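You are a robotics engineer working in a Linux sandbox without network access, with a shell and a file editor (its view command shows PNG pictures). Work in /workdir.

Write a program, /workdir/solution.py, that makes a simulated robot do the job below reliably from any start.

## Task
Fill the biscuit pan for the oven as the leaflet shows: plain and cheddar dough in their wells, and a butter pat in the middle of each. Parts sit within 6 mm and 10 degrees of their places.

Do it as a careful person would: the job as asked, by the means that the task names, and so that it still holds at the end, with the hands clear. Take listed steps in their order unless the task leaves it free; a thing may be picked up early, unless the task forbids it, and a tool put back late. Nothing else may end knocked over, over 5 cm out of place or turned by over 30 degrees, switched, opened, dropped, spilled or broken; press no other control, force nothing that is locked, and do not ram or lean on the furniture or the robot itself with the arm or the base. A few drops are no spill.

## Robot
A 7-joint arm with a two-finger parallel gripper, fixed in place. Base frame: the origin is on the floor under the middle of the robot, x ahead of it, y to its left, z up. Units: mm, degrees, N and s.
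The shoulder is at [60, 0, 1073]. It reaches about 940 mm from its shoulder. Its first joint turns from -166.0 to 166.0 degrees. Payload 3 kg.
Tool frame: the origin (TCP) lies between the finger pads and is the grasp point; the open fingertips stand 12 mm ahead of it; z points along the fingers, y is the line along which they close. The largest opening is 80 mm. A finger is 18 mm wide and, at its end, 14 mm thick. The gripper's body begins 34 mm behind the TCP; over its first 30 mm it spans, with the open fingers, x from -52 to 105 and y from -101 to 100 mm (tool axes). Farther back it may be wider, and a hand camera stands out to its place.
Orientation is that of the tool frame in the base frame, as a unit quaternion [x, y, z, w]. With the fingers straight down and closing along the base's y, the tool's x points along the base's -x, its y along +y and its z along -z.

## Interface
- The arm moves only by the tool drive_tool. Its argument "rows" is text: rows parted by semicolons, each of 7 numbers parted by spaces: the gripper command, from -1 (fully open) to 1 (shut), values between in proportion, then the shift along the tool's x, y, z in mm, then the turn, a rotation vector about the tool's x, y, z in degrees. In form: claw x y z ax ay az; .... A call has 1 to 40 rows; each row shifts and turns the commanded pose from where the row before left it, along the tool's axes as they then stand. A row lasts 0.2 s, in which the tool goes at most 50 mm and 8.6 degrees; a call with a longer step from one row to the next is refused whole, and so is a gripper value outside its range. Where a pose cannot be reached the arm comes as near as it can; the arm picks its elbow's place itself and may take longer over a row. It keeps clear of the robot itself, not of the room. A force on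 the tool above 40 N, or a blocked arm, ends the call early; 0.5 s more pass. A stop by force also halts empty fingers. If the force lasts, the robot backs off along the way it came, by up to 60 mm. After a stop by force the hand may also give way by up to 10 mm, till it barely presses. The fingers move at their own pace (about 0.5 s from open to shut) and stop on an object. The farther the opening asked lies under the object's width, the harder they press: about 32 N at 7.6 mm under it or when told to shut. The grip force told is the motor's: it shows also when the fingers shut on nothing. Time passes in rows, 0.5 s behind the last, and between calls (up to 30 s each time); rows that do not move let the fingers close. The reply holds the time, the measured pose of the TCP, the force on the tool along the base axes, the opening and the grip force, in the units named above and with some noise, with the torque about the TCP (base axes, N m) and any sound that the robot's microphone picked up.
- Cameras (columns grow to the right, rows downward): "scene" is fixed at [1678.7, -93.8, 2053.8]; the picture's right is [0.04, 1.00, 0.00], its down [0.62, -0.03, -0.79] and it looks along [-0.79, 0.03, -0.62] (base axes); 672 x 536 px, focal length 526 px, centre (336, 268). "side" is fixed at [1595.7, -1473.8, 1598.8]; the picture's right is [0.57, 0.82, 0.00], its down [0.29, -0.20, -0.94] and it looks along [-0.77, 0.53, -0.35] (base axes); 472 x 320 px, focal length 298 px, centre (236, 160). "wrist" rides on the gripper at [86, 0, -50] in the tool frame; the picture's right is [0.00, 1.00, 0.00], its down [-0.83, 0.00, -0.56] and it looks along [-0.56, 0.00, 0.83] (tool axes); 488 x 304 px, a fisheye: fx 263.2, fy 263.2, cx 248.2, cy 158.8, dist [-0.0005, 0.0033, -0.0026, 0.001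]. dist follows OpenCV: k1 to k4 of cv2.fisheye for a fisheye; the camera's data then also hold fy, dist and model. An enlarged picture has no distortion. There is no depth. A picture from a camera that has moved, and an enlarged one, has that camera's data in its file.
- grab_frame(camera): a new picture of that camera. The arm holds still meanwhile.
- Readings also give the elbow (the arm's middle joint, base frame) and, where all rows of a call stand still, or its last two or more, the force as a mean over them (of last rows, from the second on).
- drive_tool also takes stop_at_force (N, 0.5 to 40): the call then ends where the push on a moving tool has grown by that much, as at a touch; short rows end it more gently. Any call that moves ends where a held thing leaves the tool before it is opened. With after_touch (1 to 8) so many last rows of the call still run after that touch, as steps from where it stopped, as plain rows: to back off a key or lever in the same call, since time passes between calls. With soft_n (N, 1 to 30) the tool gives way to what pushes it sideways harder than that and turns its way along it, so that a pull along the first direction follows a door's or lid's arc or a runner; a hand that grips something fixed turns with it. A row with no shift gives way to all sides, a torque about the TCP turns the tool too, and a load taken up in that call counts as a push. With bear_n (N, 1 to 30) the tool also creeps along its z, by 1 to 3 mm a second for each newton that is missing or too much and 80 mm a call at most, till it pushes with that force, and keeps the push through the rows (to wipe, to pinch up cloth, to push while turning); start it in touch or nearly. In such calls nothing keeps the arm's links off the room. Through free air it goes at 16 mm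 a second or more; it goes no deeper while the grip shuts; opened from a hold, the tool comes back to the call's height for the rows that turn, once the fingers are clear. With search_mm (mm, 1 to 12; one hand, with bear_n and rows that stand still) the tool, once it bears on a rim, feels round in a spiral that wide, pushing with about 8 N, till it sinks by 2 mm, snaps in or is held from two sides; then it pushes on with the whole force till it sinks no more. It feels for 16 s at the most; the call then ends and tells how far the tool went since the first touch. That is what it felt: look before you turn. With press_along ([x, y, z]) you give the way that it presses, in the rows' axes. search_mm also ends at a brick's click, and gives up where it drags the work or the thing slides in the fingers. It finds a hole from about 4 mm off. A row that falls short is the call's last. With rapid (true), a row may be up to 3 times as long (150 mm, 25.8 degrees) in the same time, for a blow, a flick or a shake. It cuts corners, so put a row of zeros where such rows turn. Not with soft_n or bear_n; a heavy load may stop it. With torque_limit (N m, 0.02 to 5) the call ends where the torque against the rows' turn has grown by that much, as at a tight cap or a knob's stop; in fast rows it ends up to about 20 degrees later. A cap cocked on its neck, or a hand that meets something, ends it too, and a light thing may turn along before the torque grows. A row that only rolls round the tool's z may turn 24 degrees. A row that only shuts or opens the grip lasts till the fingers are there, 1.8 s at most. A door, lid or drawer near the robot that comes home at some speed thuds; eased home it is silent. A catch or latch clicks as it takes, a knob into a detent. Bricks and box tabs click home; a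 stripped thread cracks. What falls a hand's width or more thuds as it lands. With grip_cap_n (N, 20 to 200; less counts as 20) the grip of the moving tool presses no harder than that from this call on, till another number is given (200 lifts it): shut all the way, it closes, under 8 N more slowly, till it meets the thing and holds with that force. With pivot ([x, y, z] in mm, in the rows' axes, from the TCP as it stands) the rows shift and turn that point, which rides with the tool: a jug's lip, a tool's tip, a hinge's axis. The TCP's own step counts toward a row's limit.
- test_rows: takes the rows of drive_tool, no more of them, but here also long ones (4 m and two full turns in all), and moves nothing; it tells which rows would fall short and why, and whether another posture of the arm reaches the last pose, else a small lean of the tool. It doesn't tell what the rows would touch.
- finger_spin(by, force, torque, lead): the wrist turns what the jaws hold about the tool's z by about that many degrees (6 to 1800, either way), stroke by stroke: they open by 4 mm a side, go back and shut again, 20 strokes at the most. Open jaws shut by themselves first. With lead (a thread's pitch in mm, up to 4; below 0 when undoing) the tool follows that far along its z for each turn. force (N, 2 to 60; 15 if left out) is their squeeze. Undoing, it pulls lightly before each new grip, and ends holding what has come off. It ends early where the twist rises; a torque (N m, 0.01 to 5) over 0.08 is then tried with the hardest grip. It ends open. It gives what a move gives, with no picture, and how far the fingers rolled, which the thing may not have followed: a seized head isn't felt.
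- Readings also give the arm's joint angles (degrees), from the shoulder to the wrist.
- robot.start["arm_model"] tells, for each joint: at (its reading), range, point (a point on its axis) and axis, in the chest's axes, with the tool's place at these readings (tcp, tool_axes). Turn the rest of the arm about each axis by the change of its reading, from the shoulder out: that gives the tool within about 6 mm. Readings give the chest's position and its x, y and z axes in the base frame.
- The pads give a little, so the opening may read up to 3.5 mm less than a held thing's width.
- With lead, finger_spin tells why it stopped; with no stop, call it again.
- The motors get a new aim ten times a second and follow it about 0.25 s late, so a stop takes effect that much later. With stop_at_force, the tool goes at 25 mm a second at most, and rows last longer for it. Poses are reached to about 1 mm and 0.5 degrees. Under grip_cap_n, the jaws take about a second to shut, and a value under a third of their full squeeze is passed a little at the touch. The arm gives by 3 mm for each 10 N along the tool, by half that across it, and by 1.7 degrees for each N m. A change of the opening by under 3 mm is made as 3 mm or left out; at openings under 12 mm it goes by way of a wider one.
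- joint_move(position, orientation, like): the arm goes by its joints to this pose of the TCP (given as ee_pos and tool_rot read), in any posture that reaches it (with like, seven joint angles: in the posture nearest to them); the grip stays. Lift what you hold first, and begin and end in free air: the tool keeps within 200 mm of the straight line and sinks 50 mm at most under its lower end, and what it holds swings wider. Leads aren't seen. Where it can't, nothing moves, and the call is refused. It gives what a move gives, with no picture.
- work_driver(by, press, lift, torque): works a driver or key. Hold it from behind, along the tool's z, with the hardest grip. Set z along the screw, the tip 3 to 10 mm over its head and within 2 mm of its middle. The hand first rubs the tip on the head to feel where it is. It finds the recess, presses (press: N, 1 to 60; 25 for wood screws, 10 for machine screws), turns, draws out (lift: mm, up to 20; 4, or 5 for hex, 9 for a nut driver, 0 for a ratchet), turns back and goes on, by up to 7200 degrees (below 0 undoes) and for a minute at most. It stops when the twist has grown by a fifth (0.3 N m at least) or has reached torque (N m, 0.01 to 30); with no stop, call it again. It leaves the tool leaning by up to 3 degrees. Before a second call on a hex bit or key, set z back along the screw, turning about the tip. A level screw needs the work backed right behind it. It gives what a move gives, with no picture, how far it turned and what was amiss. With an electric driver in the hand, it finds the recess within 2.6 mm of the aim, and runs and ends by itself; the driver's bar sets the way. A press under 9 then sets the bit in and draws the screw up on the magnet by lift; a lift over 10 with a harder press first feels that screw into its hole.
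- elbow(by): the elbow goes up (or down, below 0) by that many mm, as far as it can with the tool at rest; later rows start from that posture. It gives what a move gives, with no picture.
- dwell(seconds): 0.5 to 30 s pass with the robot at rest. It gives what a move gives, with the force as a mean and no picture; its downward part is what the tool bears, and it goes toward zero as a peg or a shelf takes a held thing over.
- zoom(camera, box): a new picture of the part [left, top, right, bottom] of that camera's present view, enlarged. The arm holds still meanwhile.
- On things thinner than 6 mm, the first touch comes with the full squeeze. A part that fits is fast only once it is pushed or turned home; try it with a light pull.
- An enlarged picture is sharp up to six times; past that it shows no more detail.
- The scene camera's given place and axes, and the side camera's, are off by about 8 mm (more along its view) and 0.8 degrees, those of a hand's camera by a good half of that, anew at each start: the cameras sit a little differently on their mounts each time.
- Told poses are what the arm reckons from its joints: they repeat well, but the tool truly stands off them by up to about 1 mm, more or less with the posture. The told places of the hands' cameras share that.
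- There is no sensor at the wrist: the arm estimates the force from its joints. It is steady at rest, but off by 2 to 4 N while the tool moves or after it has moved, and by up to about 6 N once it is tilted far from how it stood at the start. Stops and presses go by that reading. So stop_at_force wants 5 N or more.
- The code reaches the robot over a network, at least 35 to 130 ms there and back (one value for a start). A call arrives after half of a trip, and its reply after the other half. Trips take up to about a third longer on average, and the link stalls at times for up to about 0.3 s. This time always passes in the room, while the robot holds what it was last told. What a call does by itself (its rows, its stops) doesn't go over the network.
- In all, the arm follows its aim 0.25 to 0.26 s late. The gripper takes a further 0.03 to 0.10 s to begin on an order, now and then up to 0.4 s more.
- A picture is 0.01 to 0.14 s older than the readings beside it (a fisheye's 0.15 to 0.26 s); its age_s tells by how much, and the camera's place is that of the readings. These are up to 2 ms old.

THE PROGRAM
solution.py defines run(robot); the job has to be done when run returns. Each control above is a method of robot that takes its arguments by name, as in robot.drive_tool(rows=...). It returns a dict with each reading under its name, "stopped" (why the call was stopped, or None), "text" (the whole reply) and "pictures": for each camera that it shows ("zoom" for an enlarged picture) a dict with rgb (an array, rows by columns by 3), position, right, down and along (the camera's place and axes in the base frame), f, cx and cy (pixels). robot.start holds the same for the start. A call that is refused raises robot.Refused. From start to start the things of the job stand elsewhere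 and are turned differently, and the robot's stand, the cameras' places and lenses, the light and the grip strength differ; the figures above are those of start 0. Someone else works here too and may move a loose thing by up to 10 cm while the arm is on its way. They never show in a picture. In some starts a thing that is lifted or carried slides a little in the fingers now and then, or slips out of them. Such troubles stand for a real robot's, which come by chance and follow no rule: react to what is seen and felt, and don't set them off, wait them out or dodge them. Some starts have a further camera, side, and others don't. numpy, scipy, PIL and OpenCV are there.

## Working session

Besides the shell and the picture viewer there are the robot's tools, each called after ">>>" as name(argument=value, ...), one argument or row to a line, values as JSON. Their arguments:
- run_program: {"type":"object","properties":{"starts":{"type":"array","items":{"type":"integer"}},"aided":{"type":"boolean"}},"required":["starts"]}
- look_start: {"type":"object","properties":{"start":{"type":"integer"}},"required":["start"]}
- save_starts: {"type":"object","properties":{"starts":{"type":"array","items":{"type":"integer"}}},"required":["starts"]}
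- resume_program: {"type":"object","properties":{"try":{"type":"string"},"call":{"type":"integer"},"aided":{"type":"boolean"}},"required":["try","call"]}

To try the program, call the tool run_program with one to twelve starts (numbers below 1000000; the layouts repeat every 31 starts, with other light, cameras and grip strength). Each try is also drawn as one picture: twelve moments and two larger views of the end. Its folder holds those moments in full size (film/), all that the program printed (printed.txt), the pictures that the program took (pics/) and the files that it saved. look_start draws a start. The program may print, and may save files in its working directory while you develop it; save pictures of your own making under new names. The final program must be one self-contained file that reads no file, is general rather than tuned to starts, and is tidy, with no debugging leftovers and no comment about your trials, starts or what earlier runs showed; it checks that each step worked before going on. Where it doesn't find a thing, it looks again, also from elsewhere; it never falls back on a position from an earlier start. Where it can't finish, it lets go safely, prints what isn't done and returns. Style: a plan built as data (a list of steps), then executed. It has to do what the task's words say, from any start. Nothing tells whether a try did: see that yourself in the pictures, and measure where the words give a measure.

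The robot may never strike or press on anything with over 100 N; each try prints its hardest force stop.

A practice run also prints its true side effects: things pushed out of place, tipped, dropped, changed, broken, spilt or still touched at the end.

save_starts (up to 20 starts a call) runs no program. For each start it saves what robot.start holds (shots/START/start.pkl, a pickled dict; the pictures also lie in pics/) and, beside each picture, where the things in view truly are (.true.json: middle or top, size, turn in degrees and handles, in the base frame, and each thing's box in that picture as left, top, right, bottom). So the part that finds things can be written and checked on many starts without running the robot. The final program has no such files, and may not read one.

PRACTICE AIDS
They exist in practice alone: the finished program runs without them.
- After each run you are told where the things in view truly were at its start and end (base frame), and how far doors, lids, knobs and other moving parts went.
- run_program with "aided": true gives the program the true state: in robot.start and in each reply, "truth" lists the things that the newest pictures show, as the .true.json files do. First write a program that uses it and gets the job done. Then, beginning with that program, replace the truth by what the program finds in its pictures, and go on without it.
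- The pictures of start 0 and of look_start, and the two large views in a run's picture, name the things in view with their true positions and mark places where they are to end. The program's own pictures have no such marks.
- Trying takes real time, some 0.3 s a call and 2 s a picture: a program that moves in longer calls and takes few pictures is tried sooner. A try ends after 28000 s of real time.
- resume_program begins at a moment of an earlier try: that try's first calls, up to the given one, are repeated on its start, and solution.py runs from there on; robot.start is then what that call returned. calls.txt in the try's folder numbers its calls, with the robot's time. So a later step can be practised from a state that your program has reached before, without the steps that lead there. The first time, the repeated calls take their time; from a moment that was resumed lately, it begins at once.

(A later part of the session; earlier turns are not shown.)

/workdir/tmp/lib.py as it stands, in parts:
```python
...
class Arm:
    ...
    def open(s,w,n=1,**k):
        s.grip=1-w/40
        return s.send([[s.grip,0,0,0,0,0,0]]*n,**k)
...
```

>>> run_program(
  starts=[9,28,19],
  aided=true,
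)

```text
start 9: the program ran to its end; ended at 257 s after 250 calls; force stops 0; side effects: none; picture: runs/012_start9/film.png
truly, at the start (base frame, mm): cast iron biscuit pan middle [470.0, 355.0, 748.0], turned 0.0 degrees; plain dough round middle [565.0, 128.0, 754.0], turned -41.0 degrees; butter pat middle [296.0, 320.0, 746.0], turned -90.0 degrees; plain dough round middle [727.0, 326.0, 762.0], turned -128.0 degrees; butter pat middle [282.0, 407.0, 753.0], turned -116.0 degrees; cheddar dough round middle [729.0, 184.0, 762.0], turned 86.0 degrees; butter pat middle [323.0, 438.0, 753.0], turned -1.0 degrees; plain dough round middle [735.0, 417.0, 762.0], turned 168.0 degrees; butter pat middle [275.0, 474.0, 753.0], turned 103.0 degrees; cheddar dough round middle [634.0, 256.0, 762.0], turned -90.0 degrees; butter pat middle [323.0, 492.0, 753.0], turned -3.0 degrees; plain dough round middle [636.0, 394.0, 762.0], turned 3.0 degrees; butter pat middle [203.0, 506.0, 746.0], turned -66.0 degrees; cheddar dough round middle [644.0, 479.0, 762.0], turned 163.0 degrees; butter pat middle [323.0, 546.0, 753.0], turned -4.0 degrees; butter slab middle [295.0, 465.0, 743.0], turned 0.0 degrees
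truly, at the end (base frame, mm): cast iron biscuit pan middle [470.0, 355.0, 748.0], turned 0.0 degrees; plain dough round middle [565.0, 128.0, 754.0], turned -41.0 degrees; plain dough round middle [727.0, 326.0, 762.0], turned -128.0 degrees; butter pat middle [282.0, 407.0, 753.0], turned -116.0 degrees; cheddar dough round middle [729.0, 184.0, 762.0], turned 86.0 degrees; butter pat middle [323.0, 437.0, 753.0], turned 0.0 degrees; plain dough round middle [735.0, 417.0, 762.0], turned 168.0 degrees; butter pat middle [275.0, 474.0, 753.0], turned 103.0 degrees; cheddar dough round middle [634.0, 256.0, 762.0], turned -90.0 degrees; butter pat middle [323.0, 492.0, 753.0], turned -3.0 degrees; plain dough round middle [636.0, 394.0, 762.0], turned 3.0 degrees; butter pat middle [203.0, 506.0, 746.0], turned -66.0 degrees; cheddar dough round middle [644.0, 479.0, 762.0], turned 163.0 degrees; butter pat middle [323.0, 546.0, 753.0], turned -4.0 degrees; pastry board middle [685.0, 325.0, 744.0], turned 2.0 degrees; red measuring spoon middle [843.0, 180.0, 746.0], turned -90.0 degrees
30.0,26.9,24.2:0.0/0.1 28.9,26.1,23.4:2.1/2.1 28.5,25.4,23.4:4.0/3.1 28.5,25.4,23.4:3.7/4.4 28.5,25.4,23.0:4.2/4.1 28.1,25.4,23.0:4.7/4.1 28.1,25.4,23.0:4.4/4.6 28.1,25.4,23.0:4.2/4.5 28.1,25.4,23.0:5.0/4.5 28.1,25.4,23.0:4.5/4.4 28.1,25.4,23.0:4.0/4.3 28.1,25.4,23.0:4.7/4.5 28.1,25.4,23.0:4.0/4.5 28.1,25.4,23.0:4.8/4.1 28.1,25.4,23.0:4.1/4.8 28.1,25.4,23.0:5.2/4.3 28.1,25.4,23.0:5.1/4.8 28.1,25.4,23.0:4.8/4.2 28.1,25.4,23.0:5.0/4.4 28.1,25.4,23.0:4.1/3.9 28.1,25.4,23.0:4.0/4.7 28.1,25.4,23.0:4.4/4.3 28.1,25.4,23.0:4.3/4.2 28.1,25.4,23.0:4.6/4.6 28.1,25.4,23.0:3.5/4.6 28.1,25.4,23.0:4.6/4.3 28.1,25.4,23.0:4.2/4.1 28.1,25.4,23.0:4.5/4.6 28.1,25.4,23.0:4.1/4.1 28.1,25.4,23.0:4.2/4.3
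61.2,58.1,55.4:0.1/0.2 60.5,57.3,54.2:0.1/0.1 59.3,56.2,53.8:1.9/1.4 58.9,55.8,53.8:4.5/4.1 58.9,55.8,53.4:4.4/4.0 58.5,55.8,53.4:4.5/4.3 58.5,55.8,53.4:4.4/4.9 58.5,55.8,53.4:4.3/4.7 58.5,55.8,53.4:4.6/4.6 58.5,55.8,53.4:4.2/4.2 58.5,55.8,53.4:4.3/4.6 58.5,55.8,53.4:4.1/4.4 58.5,55.8,53.4:4.4/4.1 58.5,55.8,53.4:4.7/4.5 58.5,55.8,53.4:4.7/4.3 58.5,55.8,53.4:4.1/4.7 58.5,55.8,53.4:4.7/4.7 58.5,55.8,53.4:4.5/4.7 58.5,55.8,53.4:5.0/4.5 58.5,55.8,53.4:4.7/4.7 58.5,55.8,53.4:4.7/4.5 58.5,55.8,53.4:4.3/4.3 58.5,55.8,53.4:4.1/4.4 58.5,55.8,53.4:4.3/4.5 58.5,55.8,53.4:4.4/4.8 58.5,55.8,53.4:4.6/4.5 58.5,55.8,53.4:4.2/4.3 58.5,55.8,53.4:4.2/4.3 58.5,55.8,53.4:4.3/4.1 58.5,55.8,53.4:4.4/4.3

start 28: the program ran to its end; ended at 271 s after 250 calls; force stops 0; side effects: none; picture: runs/012_start28/film.png
truly, at the start (base frame, mm): cast iron biscuit pan middle [470.0, 355.0, 748.0], turned 0.0 degrees; plain dough round middle [630.0, 207.0, 762.0], turned 178.0 degrees; butter pat middle [323.0, 287.0, 746.0], turned -96.0 degrees; plain dough round middle [719.0, 331.0, 762.0], turned -132.0 degrees; butter pat middle [267.0, 411.0, 753.0], turned 1.0 degrees; cheddar dough round middle [714.0, 175.0, 762.0], turned 52.0 degrees; butter pat middle [323.0, 438.0, 753.0], turned -1.0 degrees; plain dough round middle [722.0, 416.0, 762.0], turned -32.0 degrees; butter pat middle [267.0, 465.0, 753.0], turned 2.0 degrees; cheddar dough round middle [634.0, 291.0, 762.0], turned 18.0 degrees; butter pat middle [323.0, 492.0, 753.0], turned -3.0 degrees; plain dough round middle [637.0, 376.0, 762.0], turned 68.0 degrees; butter pat middle [267.0, 519.0, 753.0], turned 3.0 degrees; cheddar dough round middle [640.0, 461.0, 762.0], turned 118.0 degrees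; butter pat middle [339.0, 556.0, 753.0], turned 129.0 degrees
truly, at the end (base frame, mm): cast iron biscuit pan middle [470.0, 355.0, 748.0], turned 0.0 degrees; plain dough round middle [630.0, 207.0, 762.0], turned 178.0 degrees; butter pat middle [323.0, 287.0, 746.0], turned -96.0 degrees; plain dough round middle [719.0, 331.0, 762.0], turned -132.0 degrees; butter pat middle [267.0, 411.0, 753.0], turned 0.0 degrees; cheddar dough round middle [714.0, 175.0, 762.0], turned 53.0 degrees; butter pat middle [323.0, 438.0, 753.0], turned -1.0 degrees; plain dough round middle [722.0, 416.0, 762.0], turned -32.0 degrees; butter pat middle [267.0, 465.0, 753.0], turned 2.0 degrees; cheddar dough round middle [634.0, 291.0, 762.0], turned 18.0 degrees; butter pat middle [323.0, 492.0, 753.0], turned -3.0 degrees; plain dough round middle [637.0, 376.0, 762.0], turned 68.0 degrees; butter pat middle [267.0, 519.0, 753.0], turned 3.0 degrees; cheddar dough round middle [640.0, 461.0, 762.0], turned 118.0 degrees; butter pat middle [339.0, 556.0, 753.0], turned 129.0 degrees; red measuring spoon middle [843.0, 180.0, 746.0], turned -90.0 degrees
30.0,27.0,24.0:0.2/0.4 29.0,26.0,23.5:1.8/2.2 28.5,25.5,23.5:3.1/2.9 28.5,25.5,23.5:3.9/3.8 28.5,25.5,23.5:3.9/3.5 28.5,25.5,23.5:3.5/3.1 28.5,25.5,23.5:3.8/3.2 28.5,25.5,23.5:3.9/3.2 28.5,25.5,23.5:4.0/3.6 28.5,25.5,23.5:3.4/3.8 28.5,25.5,23.5:3.7/3.3 28.5,25.5,23.5:3.9/3.4 28.5,25.5,23.5:3.5/3.3 28.5,25.5,23.5:3.7/3.2 28.5,25.5,23.5:3.8/3.4 28.5,25.5,23.5:3.7/3.9 28.5,25.5,23.5:3.6/3.8 28.5,25.5,23.5:4.1/3.9 28.5,25.5,23.5:3.9/3.4 28.5,25.5,23.5:4.0/3.9 28.5,25.5,23.5:3.5/3.7 28.5,25.5,23.5:4.1/4.0 28.5,25.5,23.5:3.5/3.7 28.5,25.5,23.5:3.7/3.6 28.5,25.5,23.5:3.9/3.5 28.5,25.5,23.5:3.3/3.4 28.5,25.5,23.5:3.5/3.9 28.5,25.5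,23.5:3.5/3.5 28.5,25.5,23.5:3.8/3.7 28.5,25.5,23.5:3.8/3.9
60.2,57.2,54.2:0.0/0.1 59.2,56.2,53.5:1.0/1.3 58.5,55.5,53.5:3.6/4.0 58.5,55.5,53.5:3.5/3.5 58.5,55.5,53.5:3.8/3.6 58.5,55.5,53.5:3.2/3.5 58.5,55.5,53.5:3.7/3.2 58.5,55.5,53.5:3.3/3.7 58.5,55.5,53.5:3.0/3.6 58.5,55.5,53.5:3.3/3.0 58.5,55.5,53.5:3.2/3.6 58.5,55.5,53.5:3.6/4.0 58.5,55.5,53.5:3.4/3.6 58.5,55.5,53.5:3.2/3.5 58.5,55.5,53.5:3.9/3.9 58.5,55.5,53.5:3.1/3.9 58.5,55.5,53.5:3.9/3.2 58.5,55.5,53.5:3.6/3.5 58.5,55.5,53.5:3.7/2.9 58.5,55.5,53.5:3.6/3.6 58.5,55.5,53.5:3.5/3.8 58.5,55.5,53.5:3.5/3.4 58.5,55.5,53.5:3.6/3.6 58.5,55.5,53.5:3.7/3.7 58.5,55.5,53.5:3.7/4.0 58.5,55.5,53.5:3.3/3.6 58.5,55.5,53.5:2.8/3.7 58.5,55.5,53.2:3.7/3.4 58.2,55.2,53.2:3.8/4.0 58.2,55.2,53.2:3.1/3.4

start 19: the program ran to its end; ended at 273 s after 250 calls; force stops 0; side effects: none; picture: runs/012_start19/film.png
truly, at the start (base frame, mm): cast iron biscuit pan middle [420.0, 404.0, 748.0], turned 0.0 degrees; plain dough round middle [575.0, 221.0, 762.0], turned -157.0 degrees; butter pat middle [252.0, 372.0, 746.0], turned -66.0 degrees; plain dough round middle [674.0, 379.0, 762.0], turned -130.0 degrees; butter pat middle [217.0, 461.0, 753.0], turned 1.0 degrees; cheddar dough round middle [682.0, 243.0, 762.0], turned 35.0 degrees; butter pat middle [273.0, 488.0, 753.0], turned -1.0 degrees; plain dough round middle [674.0, 464.0, 762.0], turned -30.0 degrees; butter pat middle [217.0, 515.0, 753.0], turned 2.0 degrees; cheddar dough round middle [585.0, 322.0, 762.0], turned -46.0 degrees; butter pat middle [273.0, 542.0, 753.0], turned -3.0 degrees; plain dough round middle [590.0, 422.0, 762.0], turned 70.0 degrees; butter pat middle [160.0, 532.0, 746.0], turned 135.0 degrees; cheddar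 dough round middle [590.0, 507.0, 762.0], turned 120.0 degrees; butter pat middle [273.0, 596.0, 753.0], turned -4.0 degrees; butter slab middle [245.0, 515.0, 743.0], turned 0.0 degrees
truly, at the end (base frame, mm): cast iron biscuit pan middle [420.0, 404.0, 748.0], turned 0.0 degrees; plain dough round middle [575.0, 221.0, 762.0], turned -157.0 degrees; plain dough round middle [674.0, 379.0, 762.0], turned -130.0 degrees; cheddar dough round middle [682.0, 243.0, 762.0], turned 35.0 degrees; plain dough round middle [674.0, 464.0, 762.0], turned -30.0 degrees; cheddar dough round middle [585.0, 322.0, 762.0], turned -46.0 degrees; plain dough round middle [590.0, 422.0, 762.0], turned 70.0 degrees; cheddar dough round middle [590.0, 507.0, 762.0], turned 120.0 degrees; green measuring spoon middle [790.0, 287.0, 746.0], turned -90.0 degrees; red measuring spoon middle [793.0, 230.0, 746.0], turned -90.0 degrees; yellow measuring spoon middle [787.0, 338.0, 745.0], turned -90.0 degrees; pastry board middle [632.0, 380.0, 744.0], turned 0.0 degrees; blue measuring spoon middle [785.0, 385.0, 745.0], turned -90.0 degrees; white sifter middle [895.0, 230.0, 744.0], turned 180.0 degrees; white sifter middle [895.0, 294.0, 744.0], turned 180.0 degrees; white sifter middle [895.0, 358.0, 744.0], turned 180.0 degrees
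30.2,27.3,24.4:0.1/0.1 29.4,26.2,23.7:1.3/2.1 29.0,25.8,23.5:2.7/1.7 28.6,25.6,23.5:2.3/2.5 28.6,25.4,23.5:2.6/2.4 28.6,25.4,23.5:3.3/2.9 28.6,25.4,23.5:2.6/2.6 28.6,25.4,23.5:3.0/3.3 28.6,25.4,23.5:2.9/2.3 28.6,25.4,23.5:3.3/3.7 28.6,25.4,23.5:2.8/2.2 28.6,25.4,23.5:3.0/2.8 28.6,25.4,23.5:2.5/2.9 28.6,25.4,23.5:3.0/3.1 28.6,25.4,23.5:3.2/3.4 28.6,25.4,23.5:2.9/2.5 28.6,25.4,23.5:3.1/2.7 28.6,25.4,23.5:2.5/3.1 28.6,25.4,23.5:3.2/3.2 28.6,25.4,23.5:3.2/2.7 28.6,25.4,23.5:2.4/3.0 28.6,25.4,23.5:2.4/3.1 28.6,25.4,23.5:2.3/3.0 28.6,25.4,23.5:2.9/2.9 28.6,25.4,23.5:3.3/2.5 28.6,25.4,23.5:2.6/2.9 28.6,25.4,23.5:2.8/2.9 28.6,25.4,23.5:2.8/2.3 28.6,25.4,23.5:2.8/3.3 28.6,25.4,23.5:3.2/2.1
62.8,59.6,56.7:0.1/0.0 61.7,58.8,55.6:0.1/0.2 60.7,57.8,54.6:0.0/0.0 59.6,56.7,53.8:0.0/0.0 58.8,55.6,53.1:1.0/1.1 58.2,55.0,52.9:2.9/2.9 58.0,55.0,52.9:2.7/3.2 58.0,55.0,52.9:2.7/2.4 58.0,55.0,52.9:2.8/2.9 58.0,55.0,52.9:3.1/2.9 58.0,55.0,52.9:2.7/2.6 58.0,55.0,52.9:3.3/3.0 58.0,55.0,52.9:3.2/2.7 58.0,55.0,52.9:2.8/3.4 58.0,55.0,52.9:2.7/2.6 58.0,55.0,52.9:3.1/3.3 58.0,55.0,52.9:2.2/2.6 58.0,55.0,52.9:2.7/2.8 58.0,55.0,52.9:3.0/2.4 58.0,55.0,52.9:2.7/2.9 58.0,55.0,52.9:2.9/2.8 58.0,55.0,52.9:2.8/3.1 58.0,55.0,52.9:2.9/2.9 58.0,55.0,52.9:2.4/2.9 58.0,55.0,52.9:3.3/2.7 58.0,55.0,52.9:2.8/2.7 58.0,55.0,52.9:2.6/2.4 58.0,55.0,52.9:3.1/3.0 58.0,55.0,52.9:2.8/2.7 58.0,55.0,52.9:3.1/2.6
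```

```bash
cd /workdir; ls; ls runs tmp; cat tmp/lib.py; cat solution.py | tail -80
```

```text
pics
runs
shots
solution.py
start0
tmp
runs:
003_start0
004_start0
004_start1
004_start14
004_start6
005_start0
006_start1
006_start19
006_start28
006_start7
006_start9
007_start0
007_start1
007_start9
008_start0
009_start1
009_start9
010_start1
010_start9
011_start0
011_start28
011_start9
012_start19
012_start28
012_start9

tmp:
a.png
b.png
g.py
lib.py
m.py
sc0.png
sc12.png
sc18.png
sc24.png
sc30.png
sc6.png
t.py
w0.png
w16.png
import numpy as np, pickle, cv2, math
from scipy.spatial.transform import Rotation as Rot
def down(yaw):
    "tool pointing down; yaw 0: camera looks toward +x"
    return Rot.from_euler('z',yaw,degrees=True).as_matrix()@np.diag([-1.,1,-1])
class Arm:
    def __init__(s,robot):
        s.robot=robot; s.r=robot.start; s.grip=-1
    def pose(s):
        return np.array(s.r['ee_pos']),Rot.from_quat(s.r['tool_rot']).as_matrix()
    def rows(s,p0,R0,p,R,step=45,turn=8,grip=None):
        g=s.grip if grip is None else grip
        rv=Rot.from_matrix(R0.T@R).as_rotvec(degrees=True)
        n=max(1,math.ceil(np.linalg.norm(p-p0)/step),math.ceil(np.linalg.norm(rv)/turn))
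        out=[];Rc=R0
        for i in range(n):
            d=Rc.T@(p-p0)/n
            out.append([g,*d,*(rv/n)]); Rc=Rc@Rot.from_rotvec(rv/n,degrees=True).as_matrix()
        return out
    def send(s,rows,**k):
        s.r=s.robot.drive_tool(rows=";".join(" ".join(f"{v:.4f}" for v in r) for r in rows),**k); return s.r
    def go(s,p,R=None,step=45,still=0,**k):
        p0,R0=s.pose()
        if R is None:R=R0
        rows=s.rows(p0,R0,np.array(p,float),R,step)+[[s.grip,0,0,0,0,0,0]]*still
        for i in range(0,len(rows),40): s.send(rows[i:i+40],**k)
        return s.r
    def open(s,w,n=1,**k):
        s.grip=1-w/40
        return s.send([[s.grip,0,0,0,0,0,0]]*n,**k)
def proj(c,P):
    d=np.asarray(P,float)-c['position']
    x,y,z=d@c['right'],d@c['down'],d@c['along']
    if c.get('model')=='fisheye':
        r=np.hypot(x,y);th=np.arctan2(r,z);k=c['dist']
        td=th*(1+k[0]*th**2+k[1]*th**4+k[2]*th**6+k[3]*th**8)
        return np.stack([c['cx']+c['f']*td*x/r,c['cy']+c['f']*td*y/r],-1)
    return np.stack([c['cx']+c['f']*x/z,c['cy']+c['f']*y/z],-1)
def ladder(a,w0,log=True):
    w=w0; tr=[]
    for i in range(8):
        o=a.r['width']
        rows=[]
        if i: rows.append([1-(o+3)/40,0,0,0,0,0,0]); w=o-1
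        a.grip=1-w/40
        a.send(rows+[[a.grip,0,0,0,0,0,0]]*2)
        tr.append((a.r['width'],a.r['grasp_force']))
        if a.r['grasp_force']>=1.8: break
    if log: print('   ladder',tr)
def near(r,name,c):
    T=[t for t in r['truth'] if name in t['name']]
    t=min(T,key=lambda t:np.linalg.norm(np.array(t['centre'])-c))
    return t['centre'],t['tilt'],t['yaw']
import numpy as np, pickle, cv2, math
from scipy.spatial.transform import Rotation as Rot
def down(yaw):
    "tool pointing down; yaw 0: camera looks toward +x"
    return Rot.from_euler('z',yaw,degrees=True).as_matrix()@np.diag([-1.,1,-1])
class Arm:
    def __init__(s,robot):
        s.robot=robot; s.r=robot.start; s.grip=-1
    def pose(s):
        return np.array(s.r['ee_pos']),Rot.from_quat(s.r['tool_rot']).as_matrix()
    def rows(s,p0,R0,p,R,step=45,turn=8,grip=None):
        g=s.grip if grip is None else grip
        rv=Rot.from_matrix(R0.T@R).as_rotvec(degrees=True)
        n=max(1,math.ceil(np.linalg.norm(p-p0)/step),math.ceil(np.linalg.norm(rv)/turn))
        out=[];Rc=R0
        for i in range(n):
            d=Rc.T@(p-p0)/n
            out.append([g,*d,*(rv/n)]); Rc=Rc@Rot.from_rotvec(rv/n,degrees=True).as_matrix()
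        return out
    def send(s,rows,**k):
        s.r=s.robot.drive_tool(rows=";".join(" ".join(f"{v:.4f}" for v in r) for r in rows),**k); return s.r
    def go(s,p,R=None,step=45,still=0,**k):
        p0,R0=s.pose()
        if R is None:R=R0
        rows=s.rows(p0,R0,np.array(p,float),R,step)+[[s.grip,0,0,0,0,0,0]]*still
        for i in range(0,len(rows),40): s.send(rows[i:i+40],**k)
        return s.r
    def open(s,w,n=1,**k):
        s.grip=1-w/40
        return s.send([[s.grip,0,0,0,0,0,0]]*n,**k)
def proj(c,P):
    d=np.asarray(P,float)-c['position']
    x,y,z=d@c['right'],d@c['down'],d@c['along']
    if c.get('model')=='fisheye':
        r=np.hypot(x,y);th=np.arctan2(r,z);k=c['dist']
        td=th*(1+k[0]*th**2+k[1]*th**4+k[2]*th**6+k[3]*th**8)
        return np.stack([c['cx']+c['f']*td*x/r,c['cy']+c['f']*td*y/r],-1)
    return np.stack([c['cx']+c['f']*x/z,c['cy']+c['f']*y/z],-1)
def ladder(a,w0,log=True):
    w=w0; tr=[]
    for i in range(8):
        o=a.r['width']
        rows=[]
        if i: rows.append([1-(o+3)/40,0,0,0,0,0,0]); w=o-1
        a.grip=1-w/40
        a.send(rows+[[a.grip,0,0,0,0,0,0]]*2)
        tr.append((a.r['width'],a.r['grasp_force']))
        if a.r['grasp_force']>=1.8: break
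    if log: print('   ladder',tr)
def near(r,name,c):
    T=[t for t in r['truth'] if name in t['name']]
    t=min(T,key=lambda t:np.linalg.norm(np.array(t['centre'])-c))
    return t['centre'],t['tilt'],t['yaw']
def run(robot):
    a=Arm(robot)
    T=robot.start['truth']
    pan=[t for t in T if 'pan' in t['name']][0]
    B=[t for t in T if 'butter pat' in t['name'] and t['tilt']==0 and abs(t['yaw'])<6 and t['centre'][1]<pan['centre'][1]+150]
    D=[t for t in T if 'dough' in t['name']]
    def iso(t): return min(np.hypot(*(np.array(t['centre'])-u['centre'])[:2]) for u in D if u is not t)
    d=max([t for t in D if t['tilt']==0 and np.hypot(t['centre'][0]-60,t['centre'][1])<760],key=iso)
    for W,t,dz in ((24,B[0],9),(54,d,12)):
        c=np.array(t['centre']); a.grip=1-(W+10)/40
        a.go(c+[0,0,100],down(0),still=1,grip_cap_n=20); a.go(c+[0,0,dz],down(0),step=25,still=1)
        a.open(W+1,1)
        out=[]
        for i in range(30):
            o=a.r['width']; a.open(o+5,1); o1=a.r['width']; a.open(o1-2.6,1); o2=a.r['width']; a.open(o2-2.6,1)
            f=a.r['grasp_force']; r=robot.dwell(seconds=.5)
            out.append(f"{o1},{o2},{a.r['width']}:{f}/{r['grasp_force']}")
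        print(' '.join(out))
        a.open(W+10,1); a.go(c+[0,0,100],down(0))
```

View /workdir/start0/pics/000_scene.png

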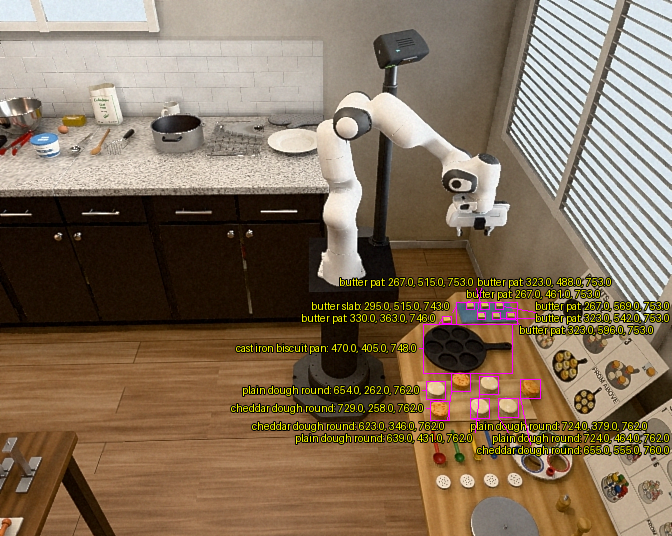

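View /workdir/tmp/sc0.png

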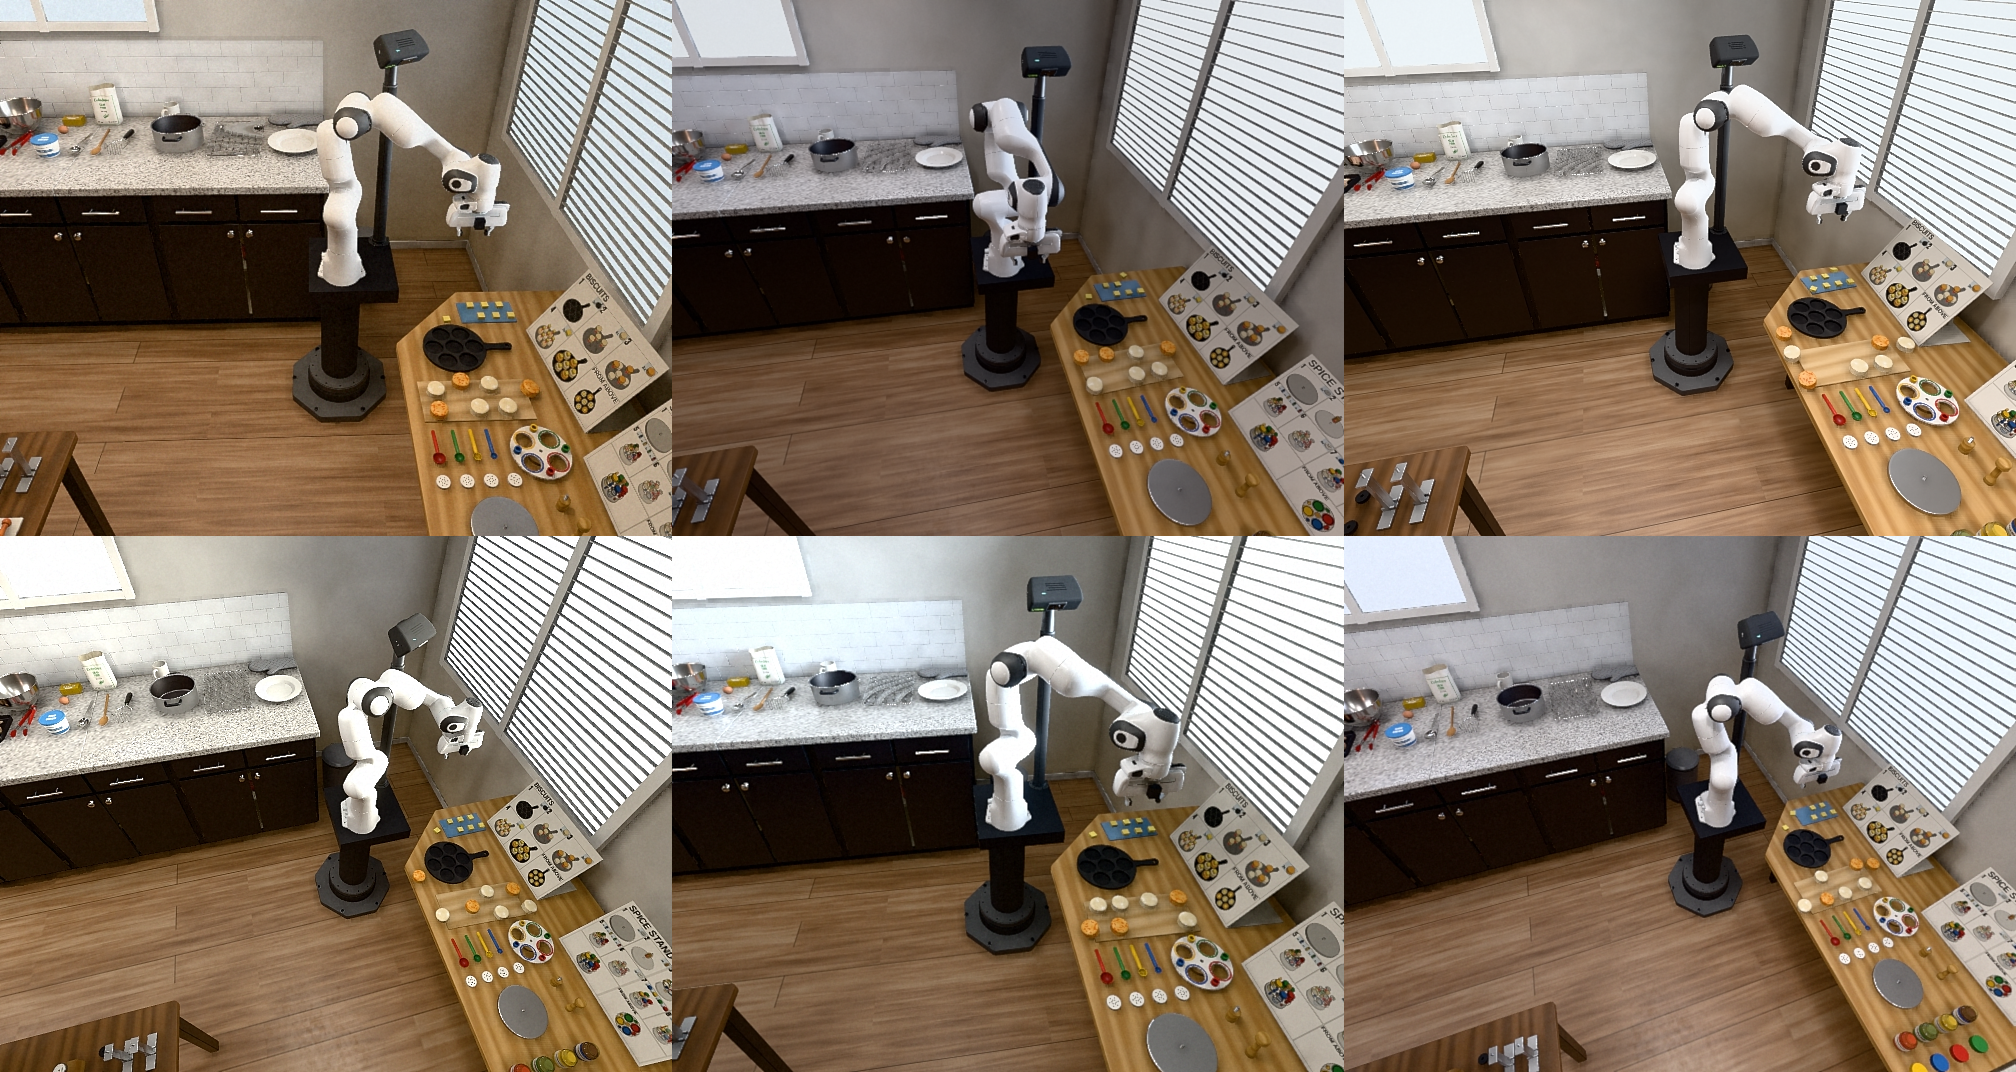

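View /workdir/tmp/w0.png

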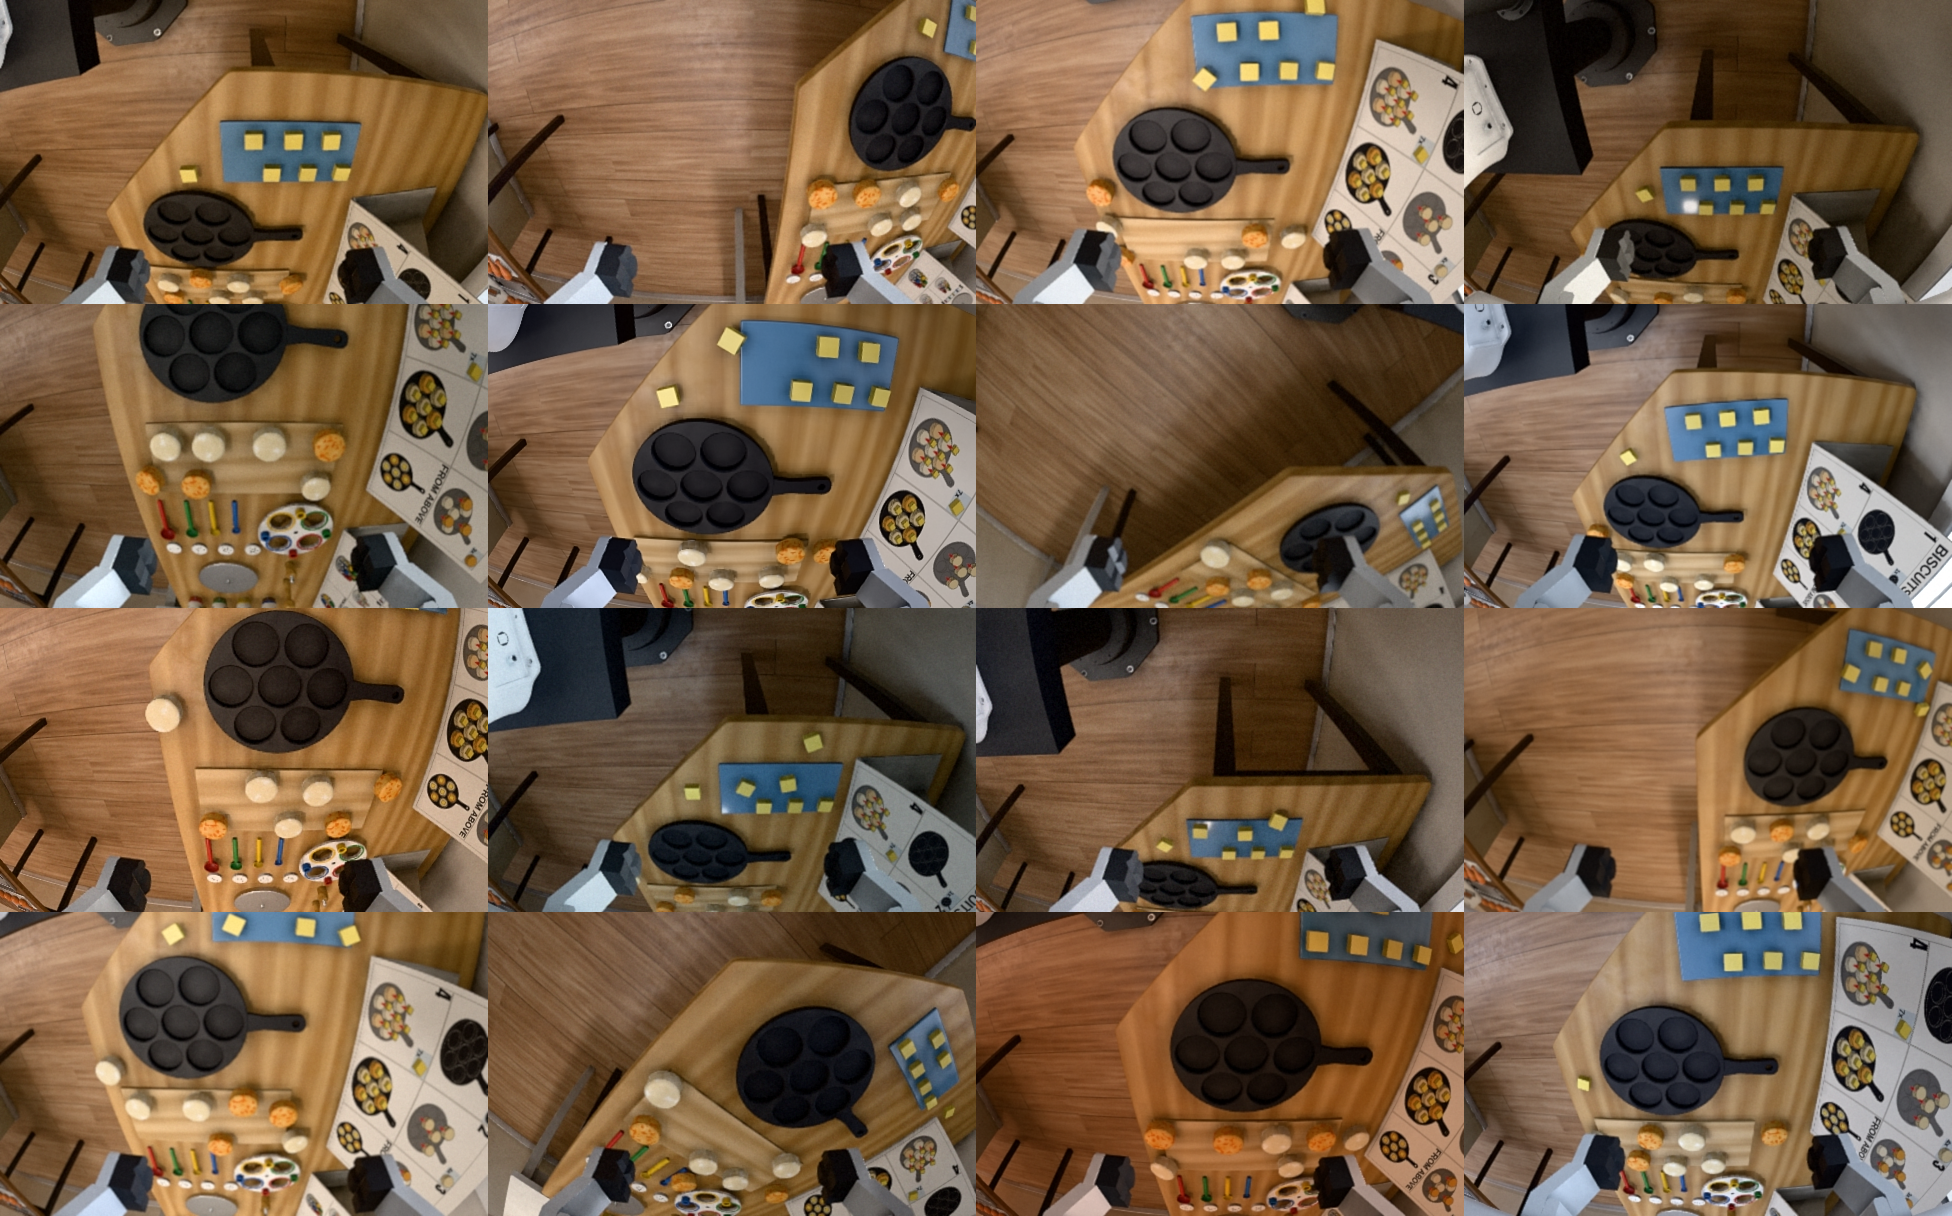

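```bash
cd /workdir; cat tmp/g.py; cat tmp/m.py; ls runs/004_start0 runs/004_start0/pics; ls shots/0 shots/0/pics; python3 -c "
import pickle
s=pickle.load(open('shots/0/start.pkl','rb'))
for k,v in s.items():
    if k=='pictures':
        for c,p in v.items(): print(c,{a:(b if a!='rgb' else b.shape) for a,b in p.items()})
    else: print(k,v)
"
```

```text
import sys; sys.path.insert(0,'tmp')
from lib import *
out=[]
for n in (0,90):
    (p,R),c=pickle.load(open(f'runs/008_start0/pan{n}.pkl','rb'))
    s=.3
    u,v=np.meshgrid(np.arange(-130,130,s),np.arange(210,-120,-s))
    P=np.stack([470+u,360.5+v,757+0*u],-1)
    m=proj(c,P).astype(np.float32)
    im=cv2.remap(c['rgb'],m[...,0],m[...,1],cv2.INTER_CUBIC)[...,::-1].copy()
    im=(255*np.clip(im/110.,0,1)**.8).astype(np.uint8)
    for x in range(-120,121,20):
        cv2.line(im,(int((x+130)/s),0),(int((x+130)/s),2000),(0,160,0) if x else (0,0,255),1); cv2.putText(im,str(x),(int((x+130)/s),12),0,.4,(255,0,0))
    for z in range(-120,201,20):
        cv2.line(im,(0,int((210-z)/s)),(900,int((210-z)/s)),(0,160,0) if z else (0,0,255),1); cv2.putText(im,str(z),(0,int((210-z)/s)),0,.4,(255,0,0))
    out.append(im)
cv2.imwrite('tmp/a.png',np.hstack(out))
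import pickle, json, numpy as np, cv2
ims=[];ws=[]
for i in range(31):
    s=pickle.load(open(f'shots/{i}/start.pkl','rb'))
    t=json.load(open(f'shots/{i}/pics/000_scene.true.json'))['things']
    print(i, s['ee_pos'], s['tool_rot'], s['chest position'], s['pictures']['scene']['position'], s['pictures']['scene']['f'], s['pictures']['scene']['rgb'].shape, s['pictures']['wrist']['rgb'].shape, list(s['pictures']))
    from collections import Counter
    print('   ',dict(Counter(x['name'] for x in t)))
    for x in t:
        if 'pan' in x['name'] or 'slab' in x['name']: print('   ',x['name'],x['centre'],x['size'],x['yaw'])
    ims.append(cv2.resize(s['pictures']['scene']['rgb'],(672,536)))
    ws.append(cv2.resize(s['pictures']['wrist']['rgb'],(488,304)))
for k in range(0,31,6):
    g=ims[k:k+6]; g+= [np.zeros_like(ims[0])]*(6-len(g))
    cv2.imwrite(f'tmp/sc{k}.png',np.vstack([np.hstack(g[:3]),np.hstack(g[3:])])[...,::-1])
for k in range(0,31,16):
    g=ws[k:k+16]; g+= [np.zeros_like(ws[0])]*(16-len(g))
    cv2.imwrite(f'tmp/w{k}.png',np.vstack([np.hstack(g[j:j+4]) for j in range(0,16,4)])[...,::-1])
runs/004_start0:
calls.txt
film
film.png
pics
printed.txt
solution.py

runs/004_start0/pics:
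000_scene.json
000_scene.png
000_side.json
000_side.png
000_wrist.json
000_wrist.png
002_wrist.json
002_wrist.png
003_zoom.json
003_zoom.png
006_wrist.json
006_wrist.png
007_zoom.json
007_zoom.png
shots/0:
pics
start.pkl

shots/0/pics:
000_scene.json
000_scene.png
000_scene.true.json
000_side.json
000_side.png
000_side.true.json
000_wrist.json
000_wrist.png
000_wrist.true.json
stopped None
text t: 0.0
ee_pos: [175.5, 451.9, 1016.1]
tool_rot: [0.001, 1.0, 0.0, 0.0]
force: [0.0, 0.0, 0.0]
torque: [0.0, 0.0, 0.0]
width: 80.1
grasp_force: 0.0
joint angles: [75.1, -9.9, 0.6, 138.6, 0.1, 51.3, 75.7]
elbow: [66.0, 26.0, 1398.0]
chest position: [0.1, 0.1, 1073.1]
chest axes: [[1.0, 0.0, 0.0], [0.0, 1.0, 0.0], [0.0, 0.0, 1.0]]
t 0.0
ee_pos [175.5, 451.9, 1016.1]
tool_rot [0.001, 1.0, 0.0, 0.0]
force [0.0, 0.0, 0.0]
torque [0.0, 0.0, 0.0]
width 80.1
grasp_force 0.0
joint angles [75.1, -9.9, 0.6, 138.6, 0.1, 51.3, 75.7]
elbow [66.0, 26.0, 1398.0]
chest position [0.1, 0.1, 1073.1]
chest axes [[1.0, 0.0, 0.0], [0.0, 1.0, 0.0], [0.0, 0.0, 1.0]]
scene {'position': array([1678.7,  -93.8, 2053.8]), 'right': array([0.041 , 0.9992, 0.    ]), 'down': array([ 0.6163, -0.0253, -0.7871]), 'along': array([-0.7864,  0.0323, -0.6168]), 'f': 526.0, 'cx': 336.0, 'cy': 268.0, 'age_s': 0.027, 'rgb': (536, 672, 3)}
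wrist {'position': array([  89.4,  452.3, 1066.8]), 'right': array([9.0e-04, 1.0e+00, 1.5e-03]), 'down': array([ 0.8275, -0.0015,  0.5615]), 'along': array([ 5.615e-01,  7.000e-04, -8.275e-01]), 'f': 263.2, 'cx': 248.2, 'cy': 158.8, 'fy': 263.2, 'dist': array([-0.0005,  0.0033, -0.0026,  0.001 ]), 'model': 'fisheye', 'age_s': 0.186, 'rgb': (304, 488, 3)}
side {'position': array([ 1595.7, -1473.8,  1598.8]), 'right': array([0.5709, 0.821 , 0.    ]), 'down': array([ 0.2874, -0.1998, -0.9367]), 'along': array([-0.7691,  0.5347, -0.3501]), 'f': 298.2, 'cx': 236.0, 'cy': 160.0, 'age_s': 0.04, 'rgb': (320, 472, 3)}
arm_model {'at': [75.06, -9.93, 0.6, 138.58, 0.13, 51.32, 75.66], 'range': [[-164.0, 164.0], [-99.0, 99.0], [-164.0, 164.0], [6.0, 174.0], [-164.0, 164.0], [-33.0, 179.0], [-209.0, 119.0]], 'point': [[60.0, 0.0, 0.0], [60.0, 0.0, 0.0], [46.0, -52.7, 311.3], [66.1, 26.1, 325.5], [153.5, 366.5, 150.1], [153.5, 366.5, 150.1], [175.4, 451.7, 43.1]], 'axis': [[0.0, 0.0, 1.0], [-0.9662, 0.2578, 0.0], [-0.0445, -0.1666, 0.985], [-0.9688, 0.2478, -0.0018], [0.1946, 0.7563, -0.6246], [-0.9685, 0.2492, -0.0001], [0.0002, 0.0004, -1.0]], 'slides': [False, False, False, False, False, False, False], 'tcp': [175.4, 451.8, -56.9], 'tool_axes': [[-1.0, 0.0016, -0.0002], [0.0016, 1.0, 0.0004], [0.0002, 0.0004, -1.0]]}
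```

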